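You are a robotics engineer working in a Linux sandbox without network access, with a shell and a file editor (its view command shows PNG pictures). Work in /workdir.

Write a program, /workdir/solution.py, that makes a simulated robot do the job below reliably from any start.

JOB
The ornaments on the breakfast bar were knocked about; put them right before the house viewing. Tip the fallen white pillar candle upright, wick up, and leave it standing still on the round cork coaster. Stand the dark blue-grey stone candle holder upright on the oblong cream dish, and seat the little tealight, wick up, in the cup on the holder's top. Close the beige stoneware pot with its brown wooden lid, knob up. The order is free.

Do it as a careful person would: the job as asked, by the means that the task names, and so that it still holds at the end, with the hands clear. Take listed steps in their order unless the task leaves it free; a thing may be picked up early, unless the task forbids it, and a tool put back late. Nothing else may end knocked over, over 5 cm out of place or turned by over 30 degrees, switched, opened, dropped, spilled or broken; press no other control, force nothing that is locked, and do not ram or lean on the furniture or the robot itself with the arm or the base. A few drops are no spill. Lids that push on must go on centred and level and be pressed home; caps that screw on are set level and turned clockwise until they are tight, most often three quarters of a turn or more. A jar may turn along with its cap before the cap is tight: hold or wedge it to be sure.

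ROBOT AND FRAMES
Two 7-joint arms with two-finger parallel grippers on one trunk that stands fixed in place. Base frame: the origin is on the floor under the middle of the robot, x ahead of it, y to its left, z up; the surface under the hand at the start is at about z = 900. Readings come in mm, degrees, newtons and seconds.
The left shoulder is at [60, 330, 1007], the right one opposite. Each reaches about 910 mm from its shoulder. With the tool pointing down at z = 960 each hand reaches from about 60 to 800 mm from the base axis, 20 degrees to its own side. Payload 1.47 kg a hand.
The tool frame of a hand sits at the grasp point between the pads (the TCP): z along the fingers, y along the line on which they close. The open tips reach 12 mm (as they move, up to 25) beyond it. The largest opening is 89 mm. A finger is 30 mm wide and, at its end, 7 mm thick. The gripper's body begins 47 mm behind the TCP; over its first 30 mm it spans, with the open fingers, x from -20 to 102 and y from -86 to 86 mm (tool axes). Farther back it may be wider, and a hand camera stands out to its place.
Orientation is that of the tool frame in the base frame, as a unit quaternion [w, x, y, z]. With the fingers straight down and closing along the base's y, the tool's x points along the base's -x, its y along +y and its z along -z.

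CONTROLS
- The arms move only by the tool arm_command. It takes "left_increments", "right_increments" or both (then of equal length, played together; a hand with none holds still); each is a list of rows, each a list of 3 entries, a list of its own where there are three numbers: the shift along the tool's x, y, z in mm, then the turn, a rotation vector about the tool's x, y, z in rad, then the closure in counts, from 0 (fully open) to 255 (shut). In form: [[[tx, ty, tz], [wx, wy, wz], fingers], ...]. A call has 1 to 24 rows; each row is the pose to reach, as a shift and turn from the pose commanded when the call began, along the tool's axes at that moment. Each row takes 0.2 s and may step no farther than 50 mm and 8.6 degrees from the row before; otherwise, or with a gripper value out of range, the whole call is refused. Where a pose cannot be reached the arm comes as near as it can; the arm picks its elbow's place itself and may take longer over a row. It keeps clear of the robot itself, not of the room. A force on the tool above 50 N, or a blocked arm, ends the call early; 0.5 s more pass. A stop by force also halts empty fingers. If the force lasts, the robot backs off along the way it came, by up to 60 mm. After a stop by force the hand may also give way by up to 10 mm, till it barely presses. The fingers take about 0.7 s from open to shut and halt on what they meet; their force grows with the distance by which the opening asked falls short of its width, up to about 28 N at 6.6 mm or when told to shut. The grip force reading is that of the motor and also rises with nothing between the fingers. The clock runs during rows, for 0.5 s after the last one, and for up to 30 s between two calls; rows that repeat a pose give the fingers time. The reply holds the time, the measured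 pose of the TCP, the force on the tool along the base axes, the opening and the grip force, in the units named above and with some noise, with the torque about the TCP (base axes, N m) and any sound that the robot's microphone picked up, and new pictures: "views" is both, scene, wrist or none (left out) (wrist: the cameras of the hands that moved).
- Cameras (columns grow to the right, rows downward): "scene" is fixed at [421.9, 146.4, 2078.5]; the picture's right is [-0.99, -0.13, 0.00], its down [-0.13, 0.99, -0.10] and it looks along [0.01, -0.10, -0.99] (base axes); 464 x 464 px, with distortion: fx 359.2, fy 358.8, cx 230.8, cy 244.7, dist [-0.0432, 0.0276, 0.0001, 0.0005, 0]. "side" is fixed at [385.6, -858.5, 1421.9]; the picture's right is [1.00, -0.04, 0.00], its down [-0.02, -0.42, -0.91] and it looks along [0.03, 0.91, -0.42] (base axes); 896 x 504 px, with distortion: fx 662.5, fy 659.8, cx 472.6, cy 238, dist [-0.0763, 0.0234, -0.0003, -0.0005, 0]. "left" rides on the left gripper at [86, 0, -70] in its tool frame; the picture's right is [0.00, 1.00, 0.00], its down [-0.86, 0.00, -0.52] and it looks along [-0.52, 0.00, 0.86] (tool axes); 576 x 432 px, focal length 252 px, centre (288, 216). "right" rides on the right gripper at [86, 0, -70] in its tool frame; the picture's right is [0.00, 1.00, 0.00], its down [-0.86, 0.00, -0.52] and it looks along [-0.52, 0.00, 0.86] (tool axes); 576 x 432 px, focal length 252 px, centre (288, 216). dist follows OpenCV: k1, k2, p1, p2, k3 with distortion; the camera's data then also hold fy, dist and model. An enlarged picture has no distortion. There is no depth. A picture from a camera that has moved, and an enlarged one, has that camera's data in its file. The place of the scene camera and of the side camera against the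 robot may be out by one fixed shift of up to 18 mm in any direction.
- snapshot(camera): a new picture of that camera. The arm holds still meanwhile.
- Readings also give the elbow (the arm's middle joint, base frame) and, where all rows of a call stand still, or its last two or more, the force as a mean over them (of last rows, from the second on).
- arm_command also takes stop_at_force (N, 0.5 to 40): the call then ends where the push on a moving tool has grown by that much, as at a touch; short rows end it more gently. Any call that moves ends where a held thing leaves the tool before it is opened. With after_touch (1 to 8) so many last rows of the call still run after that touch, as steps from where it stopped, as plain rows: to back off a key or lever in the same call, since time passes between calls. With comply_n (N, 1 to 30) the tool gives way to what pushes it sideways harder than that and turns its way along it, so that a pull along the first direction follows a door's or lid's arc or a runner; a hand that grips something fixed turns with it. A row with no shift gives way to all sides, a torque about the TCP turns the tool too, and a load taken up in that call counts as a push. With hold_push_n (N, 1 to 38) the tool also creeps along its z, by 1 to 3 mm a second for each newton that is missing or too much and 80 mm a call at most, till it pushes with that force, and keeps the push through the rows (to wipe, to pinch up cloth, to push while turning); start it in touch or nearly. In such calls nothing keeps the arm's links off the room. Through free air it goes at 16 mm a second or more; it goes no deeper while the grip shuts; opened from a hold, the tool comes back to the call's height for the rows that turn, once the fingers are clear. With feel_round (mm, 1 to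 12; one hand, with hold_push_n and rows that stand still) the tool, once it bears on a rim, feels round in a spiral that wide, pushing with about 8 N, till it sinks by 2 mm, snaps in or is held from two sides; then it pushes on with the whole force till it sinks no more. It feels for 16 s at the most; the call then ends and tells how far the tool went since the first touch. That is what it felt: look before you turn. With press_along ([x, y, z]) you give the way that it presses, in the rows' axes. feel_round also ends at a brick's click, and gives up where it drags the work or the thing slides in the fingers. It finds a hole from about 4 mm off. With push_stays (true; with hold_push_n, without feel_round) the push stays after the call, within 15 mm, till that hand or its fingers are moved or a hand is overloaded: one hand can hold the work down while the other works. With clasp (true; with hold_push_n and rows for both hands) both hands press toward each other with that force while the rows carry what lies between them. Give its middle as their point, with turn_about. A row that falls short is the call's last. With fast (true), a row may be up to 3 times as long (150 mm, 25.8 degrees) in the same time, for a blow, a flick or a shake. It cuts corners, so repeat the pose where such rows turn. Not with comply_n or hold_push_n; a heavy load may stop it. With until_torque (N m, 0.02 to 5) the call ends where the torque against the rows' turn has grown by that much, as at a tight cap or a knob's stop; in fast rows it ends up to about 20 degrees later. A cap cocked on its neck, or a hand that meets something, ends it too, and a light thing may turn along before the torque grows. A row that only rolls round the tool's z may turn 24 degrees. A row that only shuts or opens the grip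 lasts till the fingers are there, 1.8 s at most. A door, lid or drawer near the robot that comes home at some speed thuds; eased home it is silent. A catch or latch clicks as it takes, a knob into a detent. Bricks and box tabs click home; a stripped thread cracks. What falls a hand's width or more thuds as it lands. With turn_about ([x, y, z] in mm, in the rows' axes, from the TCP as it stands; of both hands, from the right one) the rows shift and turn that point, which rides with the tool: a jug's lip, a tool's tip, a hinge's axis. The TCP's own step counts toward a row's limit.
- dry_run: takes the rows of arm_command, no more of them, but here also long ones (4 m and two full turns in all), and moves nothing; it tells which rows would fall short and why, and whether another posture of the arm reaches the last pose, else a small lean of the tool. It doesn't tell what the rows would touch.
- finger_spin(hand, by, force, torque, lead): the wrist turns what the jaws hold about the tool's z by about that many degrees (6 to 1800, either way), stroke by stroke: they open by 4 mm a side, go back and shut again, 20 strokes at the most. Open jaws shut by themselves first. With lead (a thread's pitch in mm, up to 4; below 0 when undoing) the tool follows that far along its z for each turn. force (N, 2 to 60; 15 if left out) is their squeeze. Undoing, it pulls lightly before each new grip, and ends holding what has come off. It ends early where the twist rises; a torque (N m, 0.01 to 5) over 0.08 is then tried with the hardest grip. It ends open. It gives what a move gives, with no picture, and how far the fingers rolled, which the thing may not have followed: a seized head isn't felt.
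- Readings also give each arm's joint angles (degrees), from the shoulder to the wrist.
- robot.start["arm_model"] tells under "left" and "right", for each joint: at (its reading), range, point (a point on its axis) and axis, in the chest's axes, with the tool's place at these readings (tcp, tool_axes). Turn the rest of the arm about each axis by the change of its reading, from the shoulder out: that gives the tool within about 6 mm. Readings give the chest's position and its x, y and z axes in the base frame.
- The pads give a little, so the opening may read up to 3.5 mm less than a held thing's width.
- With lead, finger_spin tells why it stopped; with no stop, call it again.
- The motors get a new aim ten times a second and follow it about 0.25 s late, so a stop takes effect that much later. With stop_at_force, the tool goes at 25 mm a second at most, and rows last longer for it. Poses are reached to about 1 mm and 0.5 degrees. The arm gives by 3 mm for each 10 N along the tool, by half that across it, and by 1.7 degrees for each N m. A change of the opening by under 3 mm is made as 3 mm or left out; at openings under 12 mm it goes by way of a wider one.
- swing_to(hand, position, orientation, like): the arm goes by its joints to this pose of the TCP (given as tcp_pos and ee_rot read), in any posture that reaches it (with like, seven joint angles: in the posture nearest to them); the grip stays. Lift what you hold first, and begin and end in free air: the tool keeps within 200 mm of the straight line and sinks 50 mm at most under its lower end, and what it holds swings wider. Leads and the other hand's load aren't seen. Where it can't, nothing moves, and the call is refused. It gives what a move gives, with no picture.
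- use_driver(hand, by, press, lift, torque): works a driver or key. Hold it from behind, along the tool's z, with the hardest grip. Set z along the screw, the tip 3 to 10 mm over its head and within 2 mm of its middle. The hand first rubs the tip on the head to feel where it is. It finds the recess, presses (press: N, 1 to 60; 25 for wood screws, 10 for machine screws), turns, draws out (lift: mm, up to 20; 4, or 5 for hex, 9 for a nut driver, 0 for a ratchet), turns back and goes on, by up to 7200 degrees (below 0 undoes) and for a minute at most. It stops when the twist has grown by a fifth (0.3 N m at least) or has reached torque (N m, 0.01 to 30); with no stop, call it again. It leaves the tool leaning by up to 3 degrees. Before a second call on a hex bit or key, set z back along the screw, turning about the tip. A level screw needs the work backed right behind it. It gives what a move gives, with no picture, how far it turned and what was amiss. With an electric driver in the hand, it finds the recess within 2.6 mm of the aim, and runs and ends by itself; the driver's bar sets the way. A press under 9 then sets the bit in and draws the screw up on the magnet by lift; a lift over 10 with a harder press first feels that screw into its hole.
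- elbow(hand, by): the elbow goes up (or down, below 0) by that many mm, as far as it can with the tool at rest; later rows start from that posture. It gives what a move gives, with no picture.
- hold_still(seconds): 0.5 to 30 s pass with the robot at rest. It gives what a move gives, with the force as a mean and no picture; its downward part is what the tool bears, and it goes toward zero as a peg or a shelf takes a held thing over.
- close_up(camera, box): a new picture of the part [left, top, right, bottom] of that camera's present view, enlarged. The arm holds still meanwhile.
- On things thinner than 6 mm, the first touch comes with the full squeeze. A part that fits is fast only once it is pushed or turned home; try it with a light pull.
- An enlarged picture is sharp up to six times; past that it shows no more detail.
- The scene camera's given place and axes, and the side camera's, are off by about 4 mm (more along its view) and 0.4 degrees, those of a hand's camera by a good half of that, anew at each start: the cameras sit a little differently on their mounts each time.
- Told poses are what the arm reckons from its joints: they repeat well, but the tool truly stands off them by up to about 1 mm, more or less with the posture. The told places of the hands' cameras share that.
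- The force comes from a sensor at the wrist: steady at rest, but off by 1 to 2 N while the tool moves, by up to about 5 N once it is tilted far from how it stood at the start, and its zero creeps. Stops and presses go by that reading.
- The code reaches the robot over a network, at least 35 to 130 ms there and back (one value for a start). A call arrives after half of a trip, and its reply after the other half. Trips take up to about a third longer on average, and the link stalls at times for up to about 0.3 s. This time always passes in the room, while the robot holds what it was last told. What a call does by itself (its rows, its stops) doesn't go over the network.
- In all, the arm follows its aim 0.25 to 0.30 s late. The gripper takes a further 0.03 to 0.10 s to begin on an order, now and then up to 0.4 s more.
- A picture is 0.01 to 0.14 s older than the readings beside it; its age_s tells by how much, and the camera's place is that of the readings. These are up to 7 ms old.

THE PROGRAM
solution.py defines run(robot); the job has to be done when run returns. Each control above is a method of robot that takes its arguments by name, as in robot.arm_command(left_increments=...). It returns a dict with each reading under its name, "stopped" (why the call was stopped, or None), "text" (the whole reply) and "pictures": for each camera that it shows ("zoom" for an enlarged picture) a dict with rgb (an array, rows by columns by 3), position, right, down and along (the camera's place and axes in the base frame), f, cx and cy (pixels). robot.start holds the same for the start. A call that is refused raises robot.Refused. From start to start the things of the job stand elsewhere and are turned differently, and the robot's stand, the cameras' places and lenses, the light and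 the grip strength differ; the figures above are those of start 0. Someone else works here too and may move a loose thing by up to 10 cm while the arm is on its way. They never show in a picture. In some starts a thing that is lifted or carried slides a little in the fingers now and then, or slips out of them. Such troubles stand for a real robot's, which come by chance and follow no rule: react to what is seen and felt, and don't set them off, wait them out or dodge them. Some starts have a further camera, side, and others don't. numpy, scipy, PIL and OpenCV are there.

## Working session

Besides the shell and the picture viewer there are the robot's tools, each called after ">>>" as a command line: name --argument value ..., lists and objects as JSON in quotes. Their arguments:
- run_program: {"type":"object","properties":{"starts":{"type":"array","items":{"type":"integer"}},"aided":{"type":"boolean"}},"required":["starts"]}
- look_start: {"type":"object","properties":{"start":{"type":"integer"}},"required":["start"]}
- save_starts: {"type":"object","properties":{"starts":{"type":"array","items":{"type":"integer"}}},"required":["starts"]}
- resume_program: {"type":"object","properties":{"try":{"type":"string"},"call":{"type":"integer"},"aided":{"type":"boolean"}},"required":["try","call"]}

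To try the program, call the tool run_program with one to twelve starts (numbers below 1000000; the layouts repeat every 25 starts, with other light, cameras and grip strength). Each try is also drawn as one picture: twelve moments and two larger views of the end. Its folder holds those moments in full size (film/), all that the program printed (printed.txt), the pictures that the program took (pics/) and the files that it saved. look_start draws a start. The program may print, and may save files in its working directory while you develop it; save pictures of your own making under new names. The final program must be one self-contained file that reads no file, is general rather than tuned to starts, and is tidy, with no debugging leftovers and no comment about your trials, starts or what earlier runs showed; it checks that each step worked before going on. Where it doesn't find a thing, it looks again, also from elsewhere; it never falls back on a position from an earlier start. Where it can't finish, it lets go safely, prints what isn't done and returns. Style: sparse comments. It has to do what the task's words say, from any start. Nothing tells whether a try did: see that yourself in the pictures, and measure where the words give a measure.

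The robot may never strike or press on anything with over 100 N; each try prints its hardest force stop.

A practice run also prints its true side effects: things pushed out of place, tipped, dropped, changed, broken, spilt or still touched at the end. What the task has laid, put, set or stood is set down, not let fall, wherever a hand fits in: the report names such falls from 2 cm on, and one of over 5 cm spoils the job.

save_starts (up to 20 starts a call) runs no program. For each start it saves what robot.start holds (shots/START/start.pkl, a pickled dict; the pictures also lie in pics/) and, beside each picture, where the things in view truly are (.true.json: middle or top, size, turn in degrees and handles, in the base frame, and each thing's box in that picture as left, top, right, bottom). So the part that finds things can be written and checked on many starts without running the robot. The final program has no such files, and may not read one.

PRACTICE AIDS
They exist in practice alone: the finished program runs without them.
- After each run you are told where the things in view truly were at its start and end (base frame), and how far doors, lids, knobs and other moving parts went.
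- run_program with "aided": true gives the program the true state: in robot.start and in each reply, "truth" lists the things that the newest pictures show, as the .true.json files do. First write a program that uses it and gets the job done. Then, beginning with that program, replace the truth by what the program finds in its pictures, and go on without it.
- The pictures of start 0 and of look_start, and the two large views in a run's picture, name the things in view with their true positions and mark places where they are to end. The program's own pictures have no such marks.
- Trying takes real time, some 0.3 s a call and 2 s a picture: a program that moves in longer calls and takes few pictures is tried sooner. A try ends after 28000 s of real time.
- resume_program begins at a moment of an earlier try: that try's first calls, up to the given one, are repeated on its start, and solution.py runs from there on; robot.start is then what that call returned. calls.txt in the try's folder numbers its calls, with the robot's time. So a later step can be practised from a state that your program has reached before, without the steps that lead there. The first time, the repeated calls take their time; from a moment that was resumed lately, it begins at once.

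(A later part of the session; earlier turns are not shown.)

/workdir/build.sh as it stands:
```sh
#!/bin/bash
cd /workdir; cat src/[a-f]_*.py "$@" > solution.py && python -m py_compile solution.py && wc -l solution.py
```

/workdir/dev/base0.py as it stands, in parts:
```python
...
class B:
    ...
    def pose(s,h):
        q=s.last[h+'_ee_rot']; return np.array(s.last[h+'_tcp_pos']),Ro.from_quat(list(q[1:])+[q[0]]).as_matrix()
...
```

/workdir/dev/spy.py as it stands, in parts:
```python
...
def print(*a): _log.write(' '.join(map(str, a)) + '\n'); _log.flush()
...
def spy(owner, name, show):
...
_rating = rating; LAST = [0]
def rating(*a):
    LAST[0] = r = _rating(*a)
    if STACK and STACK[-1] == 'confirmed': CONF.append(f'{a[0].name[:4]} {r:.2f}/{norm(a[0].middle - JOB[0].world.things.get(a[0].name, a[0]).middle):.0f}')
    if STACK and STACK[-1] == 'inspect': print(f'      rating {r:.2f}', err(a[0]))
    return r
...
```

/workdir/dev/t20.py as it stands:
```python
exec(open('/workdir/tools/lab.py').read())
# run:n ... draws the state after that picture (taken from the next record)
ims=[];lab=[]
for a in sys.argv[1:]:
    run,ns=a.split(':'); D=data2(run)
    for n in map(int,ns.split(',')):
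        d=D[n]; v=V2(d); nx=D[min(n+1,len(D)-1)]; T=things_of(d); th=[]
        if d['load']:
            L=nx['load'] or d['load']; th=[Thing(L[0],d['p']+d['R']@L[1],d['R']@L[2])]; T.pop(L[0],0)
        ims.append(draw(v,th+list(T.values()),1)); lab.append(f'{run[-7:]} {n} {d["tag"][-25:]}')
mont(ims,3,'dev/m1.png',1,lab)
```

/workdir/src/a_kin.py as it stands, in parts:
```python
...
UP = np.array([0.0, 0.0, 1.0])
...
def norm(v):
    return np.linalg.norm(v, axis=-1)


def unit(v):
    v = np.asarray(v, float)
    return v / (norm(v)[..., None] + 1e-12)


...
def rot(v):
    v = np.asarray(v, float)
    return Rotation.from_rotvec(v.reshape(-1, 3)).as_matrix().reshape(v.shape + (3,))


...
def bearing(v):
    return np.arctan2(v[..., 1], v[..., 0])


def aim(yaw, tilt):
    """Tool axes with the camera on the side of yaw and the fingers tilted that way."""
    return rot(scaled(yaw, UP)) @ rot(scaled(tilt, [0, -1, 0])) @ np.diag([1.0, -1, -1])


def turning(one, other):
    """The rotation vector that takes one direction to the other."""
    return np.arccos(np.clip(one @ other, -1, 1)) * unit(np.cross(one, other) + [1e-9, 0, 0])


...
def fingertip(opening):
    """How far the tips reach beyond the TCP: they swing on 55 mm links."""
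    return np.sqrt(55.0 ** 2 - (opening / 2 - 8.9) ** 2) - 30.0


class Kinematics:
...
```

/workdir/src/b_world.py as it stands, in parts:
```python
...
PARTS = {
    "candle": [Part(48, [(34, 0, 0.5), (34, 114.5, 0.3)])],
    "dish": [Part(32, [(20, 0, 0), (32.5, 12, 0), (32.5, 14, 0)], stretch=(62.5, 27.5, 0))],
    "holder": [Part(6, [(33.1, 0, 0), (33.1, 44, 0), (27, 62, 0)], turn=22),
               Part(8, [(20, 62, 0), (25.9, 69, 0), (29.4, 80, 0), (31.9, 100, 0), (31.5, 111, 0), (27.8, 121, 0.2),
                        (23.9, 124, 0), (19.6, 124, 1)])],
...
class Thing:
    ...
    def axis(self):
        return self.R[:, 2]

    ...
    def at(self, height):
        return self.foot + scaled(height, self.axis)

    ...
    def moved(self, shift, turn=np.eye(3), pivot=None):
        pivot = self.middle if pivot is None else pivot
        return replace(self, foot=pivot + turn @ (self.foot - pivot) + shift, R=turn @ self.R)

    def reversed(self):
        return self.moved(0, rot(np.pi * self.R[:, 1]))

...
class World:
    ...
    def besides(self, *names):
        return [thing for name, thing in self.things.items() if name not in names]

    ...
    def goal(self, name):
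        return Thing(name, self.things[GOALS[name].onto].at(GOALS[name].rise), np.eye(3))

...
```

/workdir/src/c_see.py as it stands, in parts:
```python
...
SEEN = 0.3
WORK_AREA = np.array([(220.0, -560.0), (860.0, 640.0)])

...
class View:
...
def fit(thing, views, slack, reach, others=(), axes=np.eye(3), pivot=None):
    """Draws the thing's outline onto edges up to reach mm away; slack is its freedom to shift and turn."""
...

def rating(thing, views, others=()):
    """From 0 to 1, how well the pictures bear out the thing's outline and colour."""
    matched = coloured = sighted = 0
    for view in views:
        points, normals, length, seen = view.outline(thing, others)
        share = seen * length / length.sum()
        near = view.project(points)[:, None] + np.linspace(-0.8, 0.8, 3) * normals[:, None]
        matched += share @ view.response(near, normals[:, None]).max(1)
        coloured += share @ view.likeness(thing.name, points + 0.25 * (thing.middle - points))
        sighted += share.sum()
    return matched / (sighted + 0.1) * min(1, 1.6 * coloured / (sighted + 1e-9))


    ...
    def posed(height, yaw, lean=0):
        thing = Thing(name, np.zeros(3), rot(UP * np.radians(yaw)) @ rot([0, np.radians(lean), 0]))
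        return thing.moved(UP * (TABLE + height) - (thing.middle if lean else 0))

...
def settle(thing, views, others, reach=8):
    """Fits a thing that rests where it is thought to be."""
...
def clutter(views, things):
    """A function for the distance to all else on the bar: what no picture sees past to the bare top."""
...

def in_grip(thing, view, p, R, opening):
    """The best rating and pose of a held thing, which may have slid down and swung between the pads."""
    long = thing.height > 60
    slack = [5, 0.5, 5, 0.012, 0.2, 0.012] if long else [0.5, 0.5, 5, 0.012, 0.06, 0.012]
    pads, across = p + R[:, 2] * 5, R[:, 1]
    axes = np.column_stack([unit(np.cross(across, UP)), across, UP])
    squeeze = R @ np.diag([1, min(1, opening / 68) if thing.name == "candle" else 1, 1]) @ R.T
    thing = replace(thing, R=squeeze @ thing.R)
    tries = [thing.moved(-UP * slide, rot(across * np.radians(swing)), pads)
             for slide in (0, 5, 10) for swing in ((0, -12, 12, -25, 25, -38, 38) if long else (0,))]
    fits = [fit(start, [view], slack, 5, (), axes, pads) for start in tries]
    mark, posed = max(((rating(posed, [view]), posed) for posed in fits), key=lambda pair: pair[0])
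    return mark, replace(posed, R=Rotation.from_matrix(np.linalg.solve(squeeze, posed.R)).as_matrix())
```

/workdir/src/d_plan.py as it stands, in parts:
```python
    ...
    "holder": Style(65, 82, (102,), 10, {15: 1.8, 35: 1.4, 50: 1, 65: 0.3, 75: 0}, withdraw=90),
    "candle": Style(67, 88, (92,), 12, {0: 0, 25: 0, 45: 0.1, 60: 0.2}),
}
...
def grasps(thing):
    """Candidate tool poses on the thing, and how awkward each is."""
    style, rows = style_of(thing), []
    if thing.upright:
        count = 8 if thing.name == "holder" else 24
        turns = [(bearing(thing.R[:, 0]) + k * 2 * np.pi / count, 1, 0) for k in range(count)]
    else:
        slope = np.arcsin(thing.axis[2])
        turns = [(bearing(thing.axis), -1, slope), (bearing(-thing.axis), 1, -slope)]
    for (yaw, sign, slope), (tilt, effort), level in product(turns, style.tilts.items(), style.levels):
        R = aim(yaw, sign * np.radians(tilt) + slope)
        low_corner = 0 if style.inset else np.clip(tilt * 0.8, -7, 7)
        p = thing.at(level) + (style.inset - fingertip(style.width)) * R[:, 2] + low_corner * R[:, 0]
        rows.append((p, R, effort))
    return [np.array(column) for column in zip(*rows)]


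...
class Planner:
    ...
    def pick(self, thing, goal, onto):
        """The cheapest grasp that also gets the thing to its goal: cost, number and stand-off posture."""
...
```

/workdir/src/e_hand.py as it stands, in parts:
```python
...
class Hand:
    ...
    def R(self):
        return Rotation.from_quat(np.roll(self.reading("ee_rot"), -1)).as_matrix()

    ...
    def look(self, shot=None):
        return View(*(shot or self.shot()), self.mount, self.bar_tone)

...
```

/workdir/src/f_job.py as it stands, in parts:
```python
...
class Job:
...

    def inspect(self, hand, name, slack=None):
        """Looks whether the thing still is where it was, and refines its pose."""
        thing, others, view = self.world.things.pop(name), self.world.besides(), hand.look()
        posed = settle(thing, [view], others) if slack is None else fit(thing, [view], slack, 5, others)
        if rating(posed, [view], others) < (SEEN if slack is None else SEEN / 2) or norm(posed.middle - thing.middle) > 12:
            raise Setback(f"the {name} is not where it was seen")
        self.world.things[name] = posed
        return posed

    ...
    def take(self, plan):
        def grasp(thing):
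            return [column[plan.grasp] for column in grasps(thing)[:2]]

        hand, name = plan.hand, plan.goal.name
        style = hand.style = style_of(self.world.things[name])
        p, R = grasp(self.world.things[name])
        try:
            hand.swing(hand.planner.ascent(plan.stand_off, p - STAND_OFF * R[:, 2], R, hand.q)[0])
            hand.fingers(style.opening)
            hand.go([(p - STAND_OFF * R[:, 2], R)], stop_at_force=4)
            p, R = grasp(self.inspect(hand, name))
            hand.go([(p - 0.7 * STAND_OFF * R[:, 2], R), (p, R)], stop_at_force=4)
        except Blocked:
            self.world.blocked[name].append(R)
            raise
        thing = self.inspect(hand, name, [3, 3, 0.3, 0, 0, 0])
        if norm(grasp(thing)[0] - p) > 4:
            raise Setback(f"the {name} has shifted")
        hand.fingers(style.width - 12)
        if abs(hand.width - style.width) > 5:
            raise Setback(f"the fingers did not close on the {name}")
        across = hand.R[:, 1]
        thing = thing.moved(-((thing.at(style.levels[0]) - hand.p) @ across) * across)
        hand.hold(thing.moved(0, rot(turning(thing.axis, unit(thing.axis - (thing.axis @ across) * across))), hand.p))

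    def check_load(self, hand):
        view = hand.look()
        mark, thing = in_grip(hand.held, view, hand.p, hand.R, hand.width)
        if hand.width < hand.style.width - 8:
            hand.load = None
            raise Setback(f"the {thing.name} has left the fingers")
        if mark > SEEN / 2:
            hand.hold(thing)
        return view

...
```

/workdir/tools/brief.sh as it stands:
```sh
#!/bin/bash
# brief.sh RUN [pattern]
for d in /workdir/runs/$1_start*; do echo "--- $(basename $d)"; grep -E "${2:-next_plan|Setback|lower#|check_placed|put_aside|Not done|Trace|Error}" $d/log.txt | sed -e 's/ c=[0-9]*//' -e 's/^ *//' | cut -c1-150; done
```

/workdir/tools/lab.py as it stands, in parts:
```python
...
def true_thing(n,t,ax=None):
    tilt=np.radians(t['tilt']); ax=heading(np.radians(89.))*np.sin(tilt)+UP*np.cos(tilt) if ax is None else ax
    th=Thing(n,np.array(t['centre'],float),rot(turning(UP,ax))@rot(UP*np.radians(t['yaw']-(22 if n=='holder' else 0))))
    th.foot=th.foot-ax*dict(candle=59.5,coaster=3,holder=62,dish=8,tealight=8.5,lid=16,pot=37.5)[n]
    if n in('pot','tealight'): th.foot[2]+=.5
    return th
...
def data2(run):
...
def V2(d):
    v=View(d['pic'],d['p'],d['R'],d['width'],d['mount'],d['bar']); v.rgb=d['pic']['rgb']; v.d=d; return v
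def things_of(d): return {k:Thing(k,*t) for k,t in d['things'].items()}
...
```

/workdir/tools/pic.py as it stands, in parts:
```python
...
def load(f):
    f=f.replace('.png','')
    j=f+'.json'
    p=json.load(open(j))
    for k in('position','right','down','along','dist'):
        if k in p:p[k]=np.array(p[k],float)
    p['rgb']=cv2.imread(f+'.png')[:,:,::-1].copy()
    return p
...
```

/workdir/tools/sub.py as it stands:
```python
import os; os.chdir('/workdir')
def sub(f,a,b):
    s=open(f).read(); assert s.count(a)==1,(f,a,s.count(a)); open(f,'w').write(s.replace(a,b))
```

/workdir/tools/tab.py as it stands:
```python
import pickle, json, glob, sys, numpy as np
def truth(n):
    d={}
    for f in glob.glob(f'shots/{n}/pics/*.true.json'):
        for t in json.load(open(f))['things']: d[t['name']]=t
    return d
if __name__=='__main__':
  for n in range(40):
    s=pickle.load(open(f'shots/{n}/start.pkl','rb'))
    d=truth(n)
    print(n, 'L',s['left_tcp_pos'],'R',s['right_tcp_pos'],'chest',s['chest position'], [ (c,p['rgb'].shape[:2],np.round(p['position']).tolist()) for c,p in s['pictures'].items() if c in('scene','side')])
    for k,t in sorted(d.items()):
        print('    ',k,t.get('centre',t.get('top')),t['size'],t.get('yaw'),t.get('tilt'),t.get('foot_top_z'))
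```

```bash
cd /workdir && export OMP_NUM_THREADS=1 && python - <<'E'
exec(open('/workdir/tools/sub.py').read())
s=open('src/c_see.py').read(); i=s.index('def in_grip')
open('src/c_see.py','w').write(s[:i]+'''def in_grip(thing, view, p, R, opening):
    """The best rating and pose of a held thing, which may have slid down and swung between the pads."""
    long = thing.height > 60
    slack = [4, 0.5, 4, 0.012, 0.15, 0.012] if long else [0.5, 0.5, 3, 0.012, 0.06, 0.012]
    swings = np.radians([0, -12, 12, -25, 25, -38, 38] if long else [0, -7, 7, -14, 14])
    pads, across = p + R[:, 2] * (fingertip(opening) - (11 if long else 5)), R[:, 1]
    axes = np.column_stack([unit(np.cross(across, UP)), across, UP])
    squeeze = R @ np.diag([1, min(1, opening / 68) if thing.name == "candle" else 1, 1]) @ R.T
    thing = replace(thing, R=squeeze @ thing.R)
    fits = [fit(thing.moved(-UP * slide, rot(across * swing), pads), [view], slack, 5, (), axes, pads)
            for slide in ((0, 5, 10) if long else (0, 4)) for swing in swings]
    marks = [rating(posed, [view], shaded=True) - 0.3 * norm(turning(posed.axis, thing.axis)) for posed in fits]
    best = fits[np.argmax(marks)]
    return max(marks), replace(best, R=Rotation.from_matrix(np.linalg.solve(squeeze, best.R)).as_matrix())
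''')
sub('src/c_see.py','def rating(thing, views, others=()):\n    """From 0 to 1, how well the pictures bear out the thing\'s outline and colour."""','def rating(thing, views, others=(), shaded=False):\n    """From 0 to 1, how well the pictures bear out the thing\'s outline and, unless it is shaded, its colour."""')
sub('src/c_see.py','return matched / (sighted + 0.1) * min(1, 1.6 * coloured / (sighted + 1e-9))','return matched / (sighted + 0.1) * (1 if shaded else min(1, 1.6 * coloured / (sighted + 1e-9)))')
E
cat > dev/t21.py <<'E'
exec(open('/workdir/tools/lab.py').read())
from collections import defaultdict
MID = dict(candle=59.5, coaster=3, holder=62, dish=8, tealight=8, lid=16, pot=37)
S=defaultdict(list)
for r in sys.argv[1:]:
  for f in sorted(glob.glob(f'runs/{r}_start*')):
    run=f[5:]; D=data2(run); load=None
    for d in D:
        if not d['load']: load=None; continue
        if load is None: load=Thing(*d['load']); skip=load.name=='candle' and load.R[0,2]>0 and load.R[2,2]>-.75
        if skip or d['width']<10: continue
        th=Thing(load.name,d['p']+d['R']@load.foot,d['R']@load.R); m,th=in_grip(th,V2(d),d['p'],d['R'],d['width'])
        if m>.2: load=Thing(th.name,(th.foot-d['p'])@d['R'],d['R'].T@th.R)
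        t=d['truth'][th.name]; e=th.at(MID[th.name])-t['centre']; dl=th.lean-t['tilt']
        S[th.name].append((m,norm(e[:2]),e[2],abs(dl)))
        if abs(dl)>3 or norm(e[:2])>3.5 or m<.3: print(run,d['n'],th.name,f"{m:.2f}",e.round(1),f"{th.lean:.1f}/{t['tilt']} w{d['width']}")
for k,v in S.items():
    v=np.array(v); print(k,len(v),np.percentile(v,[0,10,50,90,100],axis=0).T.round(2).tolist())
E
time python dev/t21.py 014 015
```

```text
014_start1 34 lid 0.47 [-0.6 -0.6 -0.1] 1.7/7 w18.8
014_start1 35 lid 0.49 [-0.2  0.  -2. ] 0.8/5 w18.8
014_start1 36 lid 0.52 [-0.2  0.1 -1.4] 0.8/4 w18.8
014_start18 65 tealight 0.62 [-1.3 -0.9 -2.6] 9.2/0 w37.5
014_start18 68 tealight 0.52 [-1.7  1.5 -6.6] 9.6/2 w37.5
014_start18 69 tealight 0.60 [-0.8  1.7 -4.6] 6.8/2 w37.5
015_start25 41 lid 0.32 [-0.2  0.9 -1.5] 1.3/10 w18.4
015_start25 42 lid 0.37 [ 1.   0.3 -0.3] 0.6/9 w18.4
015_start25 43 lid 0.38 [ 0.1 -0.9 -3.2] 2.6/8 w18.4
015_start25 44 lid 0.39 [ 0.5 -0.9 -1.1] 1.0/8 w18.4
015_start35 47 lid 0.38 [ 0.1 -0.4 -3.1] 1.0/6 w18.9
015_start36 58 holder 0.09 [-58.2   1.9  15.6] 0.3/0 w52.8
015_start36 90 candle 0.07 [  2.5 -50.2  86.8] 88.0/0 w54.4
015_start41 49 holder 0.20 [-21.8  -0.1  26. ] 0.2/0 w52.5
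015_start41 71 tealight 0.39 [-0.7 -0.   0.1] 9.8/1 w37.6
candle 45 [[0.07, 0.46, 0.54, 0.65, 0.67], [0.22, 0.43, 1.05, 1.8, 50.27], [-6.38, -1.38, 0.19, 1.42, 86.8], [0.06, 0.2, 0.55, 1.77, 87.99]]
lid 71 [[0.32, 0.47, 0.55, 0.59, 0.61], [0.1, 0.28, 0.85, 1.18, 1.9], [-3.17, -1.44, -0.35, 0.23, 0.9], [0.11, 0.21, 0.58, 3.23, 8.71]]
holder 75 [[0.09, 0.52, 0.57, 0.63, 0.64], [0.15, 0.44, 1.01, 1.85, 58.28], [-1.31, -1.03, -0.51, 0.32, 25.98], [0.03, 0.11, 0.35, 0.69, 1.3]]
tealight 67 [[0.39, 0.45, 0.57, 0.64, 0.67], [0.07, 0.32, 0.73, 1.5, 2.29], [-7.42, -0.9, 0.36, 1.08, 2.89], [0.0, 0.14, 0.53, 1.7, 9.21]]
real	0m43.553s
user	0m43.401s
sys	0m0.442s
```

```bash
cd /workdir && export OMP_NUM_THREADS=1 && python dev/t20.py 015_start25:40,41,44 014_start1:34 014_start18:65 015_start41:71
```

```text
(no output)
```

View /workdir/dev/m1.png

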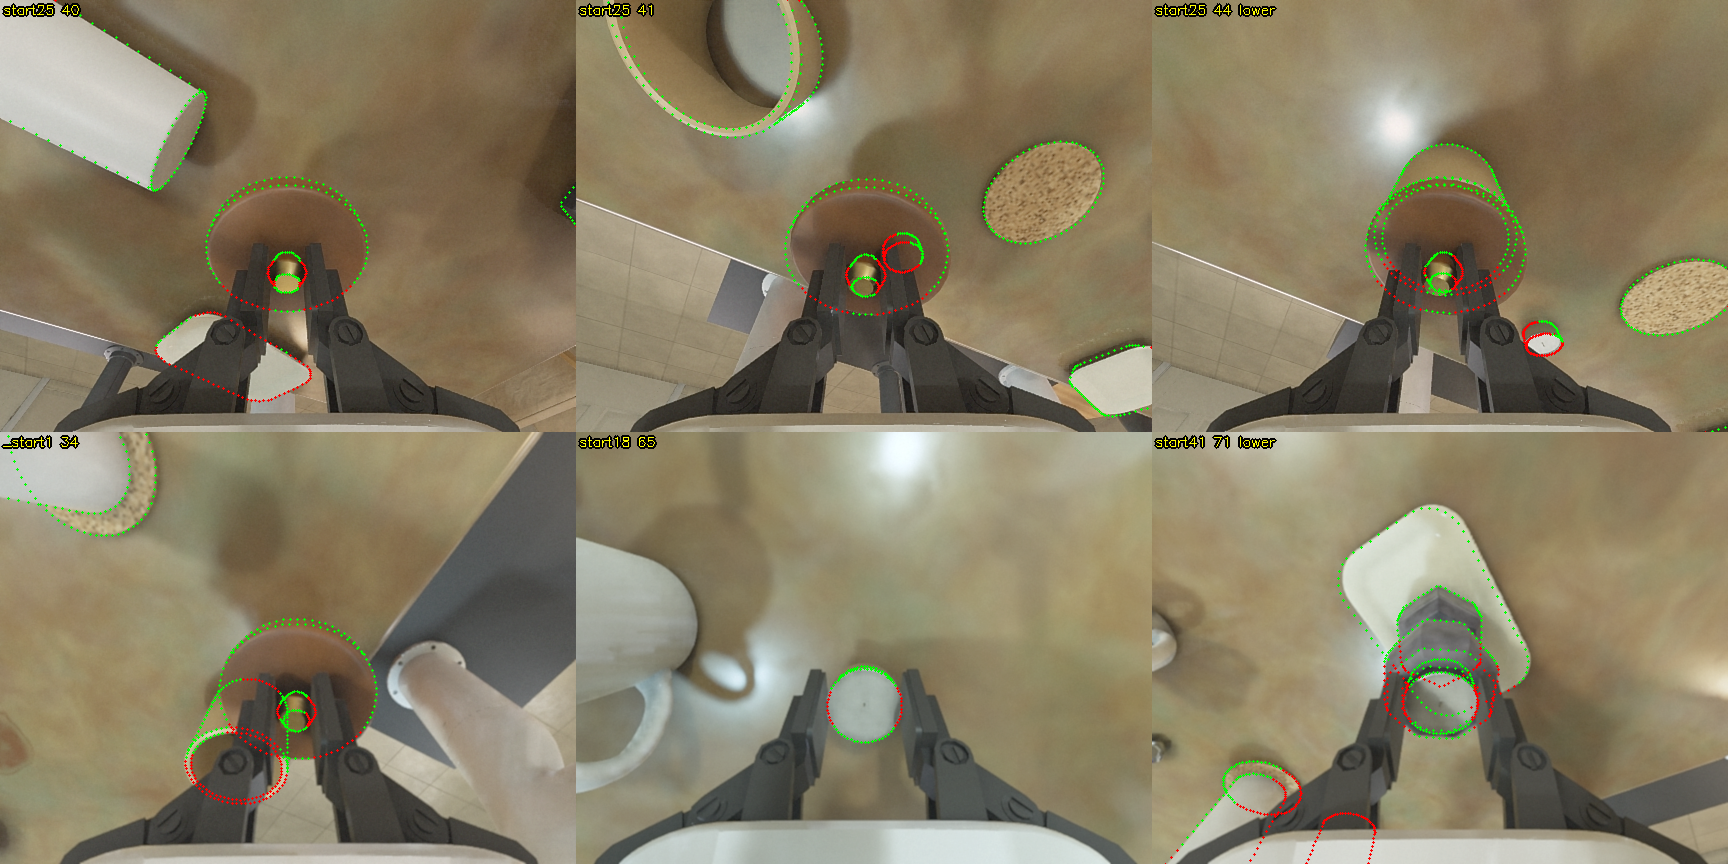

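```bash
cd /workdir && export OMP_NUM_THREADS=1 && python - <<'E'
exec(open('/workdir/tools/sub.py').read())
s=open('src/c_see.py').read(); i=s.index('def in_grip')
open('src/c_see.py','w').write(s[:i]+'''def in_grip(thing, view, p, R, opening):
    """The best rating and pose of a held thing, which may have slid down, swung or rolled between the pads."""
    depth, slack, slides, swings, rolls = GRIP_PLAY[thing.name]
    pads, across = p + R[:, 2] * (fingertip(opening) - depth), R[:, 1]
    axes = np.column_stack([unit(np.cross(across, UP)), across, UP])
    squeeze = R @ np.diag([1, min(1, opening / 68) if thing.name == "candle" else 1, 1]) @ R.T
    thing = replace(thing, R=squeeze @ thing.R)
    starts = [thing.moved(-UP * slide, rot(axes @ np.radians([roll, swing, 0])), pads)
              for slide, swing, roll in product(slides, swings, rolls)]
    fits = [fit(start, [view], slack, 5, (), axes, pads) for start in starts]
    marks = [rating(posed, [view], shaded=True) - 0.3 * norm(turning(posed.axis, thing.axis)) for posed in fits]
    best = fits[np.argmax(marks)]
    return max(marks), replace(best, R=Rotation.from_matrix(np.linalg.solve(squeeze, best.R)).as_matrix())
''')
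sub('src/c_see.py','WORK_AREA = np','''# How far up the pads a held thing pivots, the slack of its fit, and the slides, swings and rolls to start from.
GRIP_PLAY = {
    "candle": (11, [4, 0.5, 4, 0.012, 0.15, 0.012], (0, 5, 10), (0, -12, 12, -25, 25, -38, 38), (0,)),
    "holder": (11, [4, 0.5, 4, 0.012, 0.15, 0.012], (0, 5, 10), (0, -12, 12, -25, 25), (0,)),
    "lid": (5, [0.5, 0.5, 2, 0.06, 0.06, 0.012], (0,), (0, -8, 8), (0, -8, 8)),
    "tealight": (5, [0.5, 0.5, 3, 0.012, 0.02, 0.012], (0, 4), (0,), (0,)),
}
WORK_AREA = np''')
sub('src/d_plan.py','''        slope = np.arcsin(thing.axis[2])
        turns = [(bearing(thing.axis), -1, slope), (bearing(-thing.axis), 1, -slope)]
    for (yaw, sign, slope), (tilt, effort), level in product(turns, style.tilts.items(), style.levels):
        R = aim(yaw, sign * np.radians(tilt) + slope)
''','''        yaws, slope = [bearing(-thing.axis)], np.arcsin(thing.axis[2])
    for yaw, (tilt, effort), level in product(yaws, style.tilts.items(), style.levels):
        R = aim(yaw, np.radians(tilt) - slope)
''')
sub('src/d_plan.py','''        turns = [(bearing(thing.R[:, 0]) + k * 2 * np.pi / count, 1, 0) for k in range(count)]
    else:
''','''        yaws, slope = bearing(thing.R[:, 0]) + np.arange(count) * 2 * np.pi / count, 0
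    else:
        # The camera goes on the side of the foot: from the other side it would see the thing end-on.
''')
sub('src/d_plan.py','{0: 0, 25: 0, 45: 0.1, 60: 0.2}','{0: 0, -20: 0, -40: 0.2, 12: 0.6}')
sub('src/f_job.py','''    def inspect(self, hand, name, slack=None):
        """Looks whether the thing still is where it was, and refines its pose."""
        thing, others, view = self.world.things.pop(name), self.world.besides(), hand.look()
        posed = settle(thing, [view], others) if slack is None else fit(thing, [view], slack, 5, others)
        if rating(posed, [view], others) < (SEEN if slack is None else SEEN / 2) or norm(posed.middle - thing.middle) > 12:
''','''    def inspect(self, hand, name, close=False):
        """Looks whether the thing still is where it was, and refines its pose."""
        thing, others, view = self.world.things.pop(name), self.world.besides(), hand.look()
        posed = fit(thing, [view], [3, 3, 0.3, 0, 0, 0], 5, others) if close else settle(thing, [view], others)
        if rating(posed, [view], others, shaded=close) < SEEN or norm(posed.middle - thing.middle) > 12:
''')
sub('src/f_job.py','self.inspect(hand, name, [3, 3, 0.3, 0, 0, 0])','self.inspect(hand, name, close=True)')
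sub('src/f_job.py','if mark > SEEN / 2:','if mark > 0.7 * SEEN:')
sub('dev/spy.py','def rating(*a):\n    LAST[0] = r = _rating(*a)','def rating(*a, **k):\n    LAST[0] = r = _rating(*a, **k)')
E
time python dev/t21.py 014 015
cat > dev/t22.py <<'E'
exec(open('/workdir/tools/lab.py').read())
# edge-only ratings at the grasp pose
from collections import defaultdict
MID = dict(candle=59.5, coaster=3, holder=62, dish=8, tealight=8, lid=16, pot=37)
S=defaultdict(list)
for r in sys.argv[1:]:
  for f in sorted(glob.glob(f'runs/{r}_start*')):
    D=data2(f[5:])
    for a,b,d in zip(D,D[1:],D[2:]):
        if 'inspect' in b['tag'] and 'inspect' in d['tag']:
            n=[k for k in a['things'] if k not in b['things']][0]; T=things_of(a); th=T.pop(n); O=list(T.values())
            th=settle(th,[V2(b)],O); v=V2(d); th=fit(th,[v],[3,3,.3,0,0,0],5,O)
            S[n,norm(th.at(MID[n])-d['truth'][n]['centre'])<6].append(round(rating(th,[v],O,True),2))
for k,v in sorted(S.items()): print(k,np.sort(v))
E
python dev/t22.py 014 015
cat > dev/t23.py <<'E'
exec(open('/workdir/tools/lab.py').read())
# candle plans from the saved truth of all layouts, no clutter
s=pickle.load(open('shots/0/start.pkl','rb'))
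for a in sys.argv[1:]:
  for f in sorted(glob.glob(f'runs/{a}_start*')):
    D=data2(f[5:]); V=[V2(d) for d in D if not d['zoom'] and d['tag']=='survey'][4:10]; W=World(); W.things=things_of([d for d in D if 'wick' in d['tag']][0])
    W.clutter=clutter(V,W.besides()); P=[Planner(W,Kinematics(s['arm_model'][k],s['chest position'])) for k in('left','right')]; out=[]
    if W.things['candle'].axis[1]<0: W.things['candle']=W.things['candle'].reversed()
    for th in (W.things['candle'],W.things['candle'].reversed()):
      for k,p in enumerate(P):
        c,i,q=p.pick(th,W.goal('candle'),'coaster'); out.append(f"{'LR'[k]} {c:.1f} "+('' if i is None else f"t{np.degrees(np.arcsin(grasps(th)[1][i][2,0])):.0f}"))
    print(f[-7:],' | '.join(out))
E
python dev/t23.py 014 015
```

```text
015_start36 58 holder 0.09 [-58.2   1.9  15.6] 0.3/0 w52.8
015_start36 90 candle 0.07 [  2.5 -50.2  86.8] 88.0/0 w54.4
015_start41 49 holder 0.20 [-21.8  -0.1  26. ] 0.2/0 w52.5
candle 45 [[0.07, 0.46, 0.54, 0.65, 0.67], [0.22, 0.43, 1.05, 1.8, 50.27], [-6.38, -1.38, 0.19, 1.42, 86.8], [0.06, 0.2, 0.55, 1.77, 87.99]]
lid 71 [[0.43, 0.51, 0.56, 0.59, 0.61], [0.09, 0.33, 0.84, 1.25, 1.84], [-1.96, -1.27, -0.36, 0.3, 0.87], [0.05, 0.21, 0.56, 1.59, 1.87]]
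holder 75 [[0.09, 0.52, 0.57, 0.63, 0.64], [0.15, 0.44, 1.01, 1.85, 58.28], [-1.31, -1.03, -0.51, 0.32, 25.98], [0.03, 0.11, 0.35, 0.69, 1.3]]
tealight 67 [[0.39, 0.45, 0.57, 0.64, 0.66], [0.15, 0.28, 0.7, 1.31, 1.61], [-2.74, -0.61, 0.38, 0.99, 2.88], [0.07, 0.12, 0.46, 0.82, 2.02]]
_start1 L 0.7 t32 | R 38.5  | L 38.2  | R 0.9 t25
start18 L 1.3 t17 | R 1.7 t17 | L 27.0  | R 0.7 t33
start21 L 0.4 t32 | R 32.7  | L 28.3  | R 1.0 t25
_start3 L 0.6 t17 | R 0.7 t17 | L 125.1  | R 0.8 t47
start21 L 0.4 t32 | R 33.1  | L 28.5  | R 1.0 t25
start25 L 0.6 t31 | R 31.0  | L 0.9 t26 | R 0.7 t33
start27 L 0.6 t32 | R 30.6  | L 24.9  | R 16.2 t18
start29 L 0.7 t33 | R 1.4 t19 | L 22.8  | R 0.7 t31
start31 L 3.9 t25 | R 30.8  | L 57.2  | R 1.1 t25
start33 L 0.4 t31 | R 4.4 t17 | L 4.2 t19 | R 21.0 t26
start35 L 0.6 t32 | R 7.5 t18 | L 1.8 t18 | R 0.7 t32
start36 L 0.7 t32 | R 152.4  | L 27.1  | R 86.4 t18
start38 L 0.6 t32 | R 49.4  | L 22.9  | R 0.8 t32
start41 L 0.4 t38 | R 158.4  | L 1.6 t12 | R 57.3 t12
real	0m33.932s
user	0m34.031s
sys	0m0.376s
Traceback (most recent call last):
  File "/workdir/dev/t22.py", line 11, in <module>
    n=[k for k in a['things'] if k not in b['things']][0]; T=things_of(a); th=T.pop(n); O=list(T.values())
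      ~~~~~~~~~~~~~~~~~~~~~~~~~~~~~~~~~~~~~~~~~~~~~~~~^^^
IndexError: list index out of range
```

```bash
cd /workdir && export OMP_NUM_THREADS=1 && python - <<'E'
exec(open('/workdir/tools/sub.py').read())
sub('dev/t22.py',"n=[k for k in a['things'] if k not in b['things']][0]; T=things_of(a); th=T.pop(n); O=list(T.values())",
"""n=[k for k in PARTS if k not in b['things']][0]; T=things_of(a); th=T.pop(n,None) or true_thing(n,b['truth'][n]); O=list(T.values())
            if n=='candle' and th.axis@d['R'][:,0]>0: continue""")
E
python dev/t22.py 014 015; ./build.sh dev/spy.py; tools/brief.sh 015 "lower#|feel|stop:.*F" | grep -v "force on the tool changed" | cut -c1-200 | grep -v "lean [0-2]\.[0-9]$" | head -60
```

```text
('candle', np.True_) [0.56 0.57 0.59 0.6  0.6  0.63 0.63 0.64 0.64 0.65 0.67 0.69 0.69]
('holder', np.False_) [0.05 0.08]
('holder', np.True_) [0.5  0.52 0.53 0.53 0.55 0.55 0.56 0.57 0.58 0.58 0.58 0.59 0.6  0.61]
('lid', np.False_) [0.   0.03 0.03 0.05 0.06]
('lid', np.True_) [0.42 0.47 0.48 0.49 0.5  0.51 0.52 0.53 0.53 0.53 0.54 0.54 0.55 0.57]
('tealight', np.False_) [0.08]
('tealight', np.True_) [0.52 0.53 0.54 0.55 0.56 0.56 0.56 0.58 0.58 0.59 0.59 0.6  0.61 0.62]
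1358 solution.py
--- 015_start21
lower#61 t=355 True foot [0.8 0.2 9.8] lean 0.2 tip 0.6
--- 015_start25
lower#64 t=387 True foot [-0.2  0.7  8.9] lean 0.6 tip 1.0
--- 015_start27
lower#89 t=562 True foot [ 0.7 -0.6 14. ] lean 0.9 tip 1.4
--- 015_start29
lower#56 t=315 True foot [-0.5 -2.   9.9] lean 2.4 tip 1.1
--- 015_start31
lower#61 t=333 True foot [-0.7 -0.4 11.4] lean 0.9 tip 0.3
--- 015_start33
lower#62 t=349 True foot [-1.1  0.4 11.1] lean 2.2 tip 1.3
--- 015_start35
lower#70 t=398 True foot [-1.1  1.8  5.9] lean 2.8 tip 0.6
--- 015_start36
stop: the held thing left the tool [638.3, -321.8, 1026.2] F [0.3, 1.5, -1.8] w 52.8 
lower#81 t=525 True foot [ 0.4 -0.5  9.5] lean 0.7 tip 0.9
stop: the held thing left the tool [631.2, 85.9, 1058.9] F [-0.2, 0.2, 0.7] w 54.4 
--- 015_start38
lower#81 t=482 True foot [ 0.3 -0.   9.4] lean 1.5 tip 0.5
--- 015_start41
stop: the held thing left the tool [390.9, 149.8, 970.3] F [-0.4, -0.1, 0.0] w 6.3 
lower#71 t=422 True foot [-4.6  2.1  1.2] lean 7.0 tip 0.7
```

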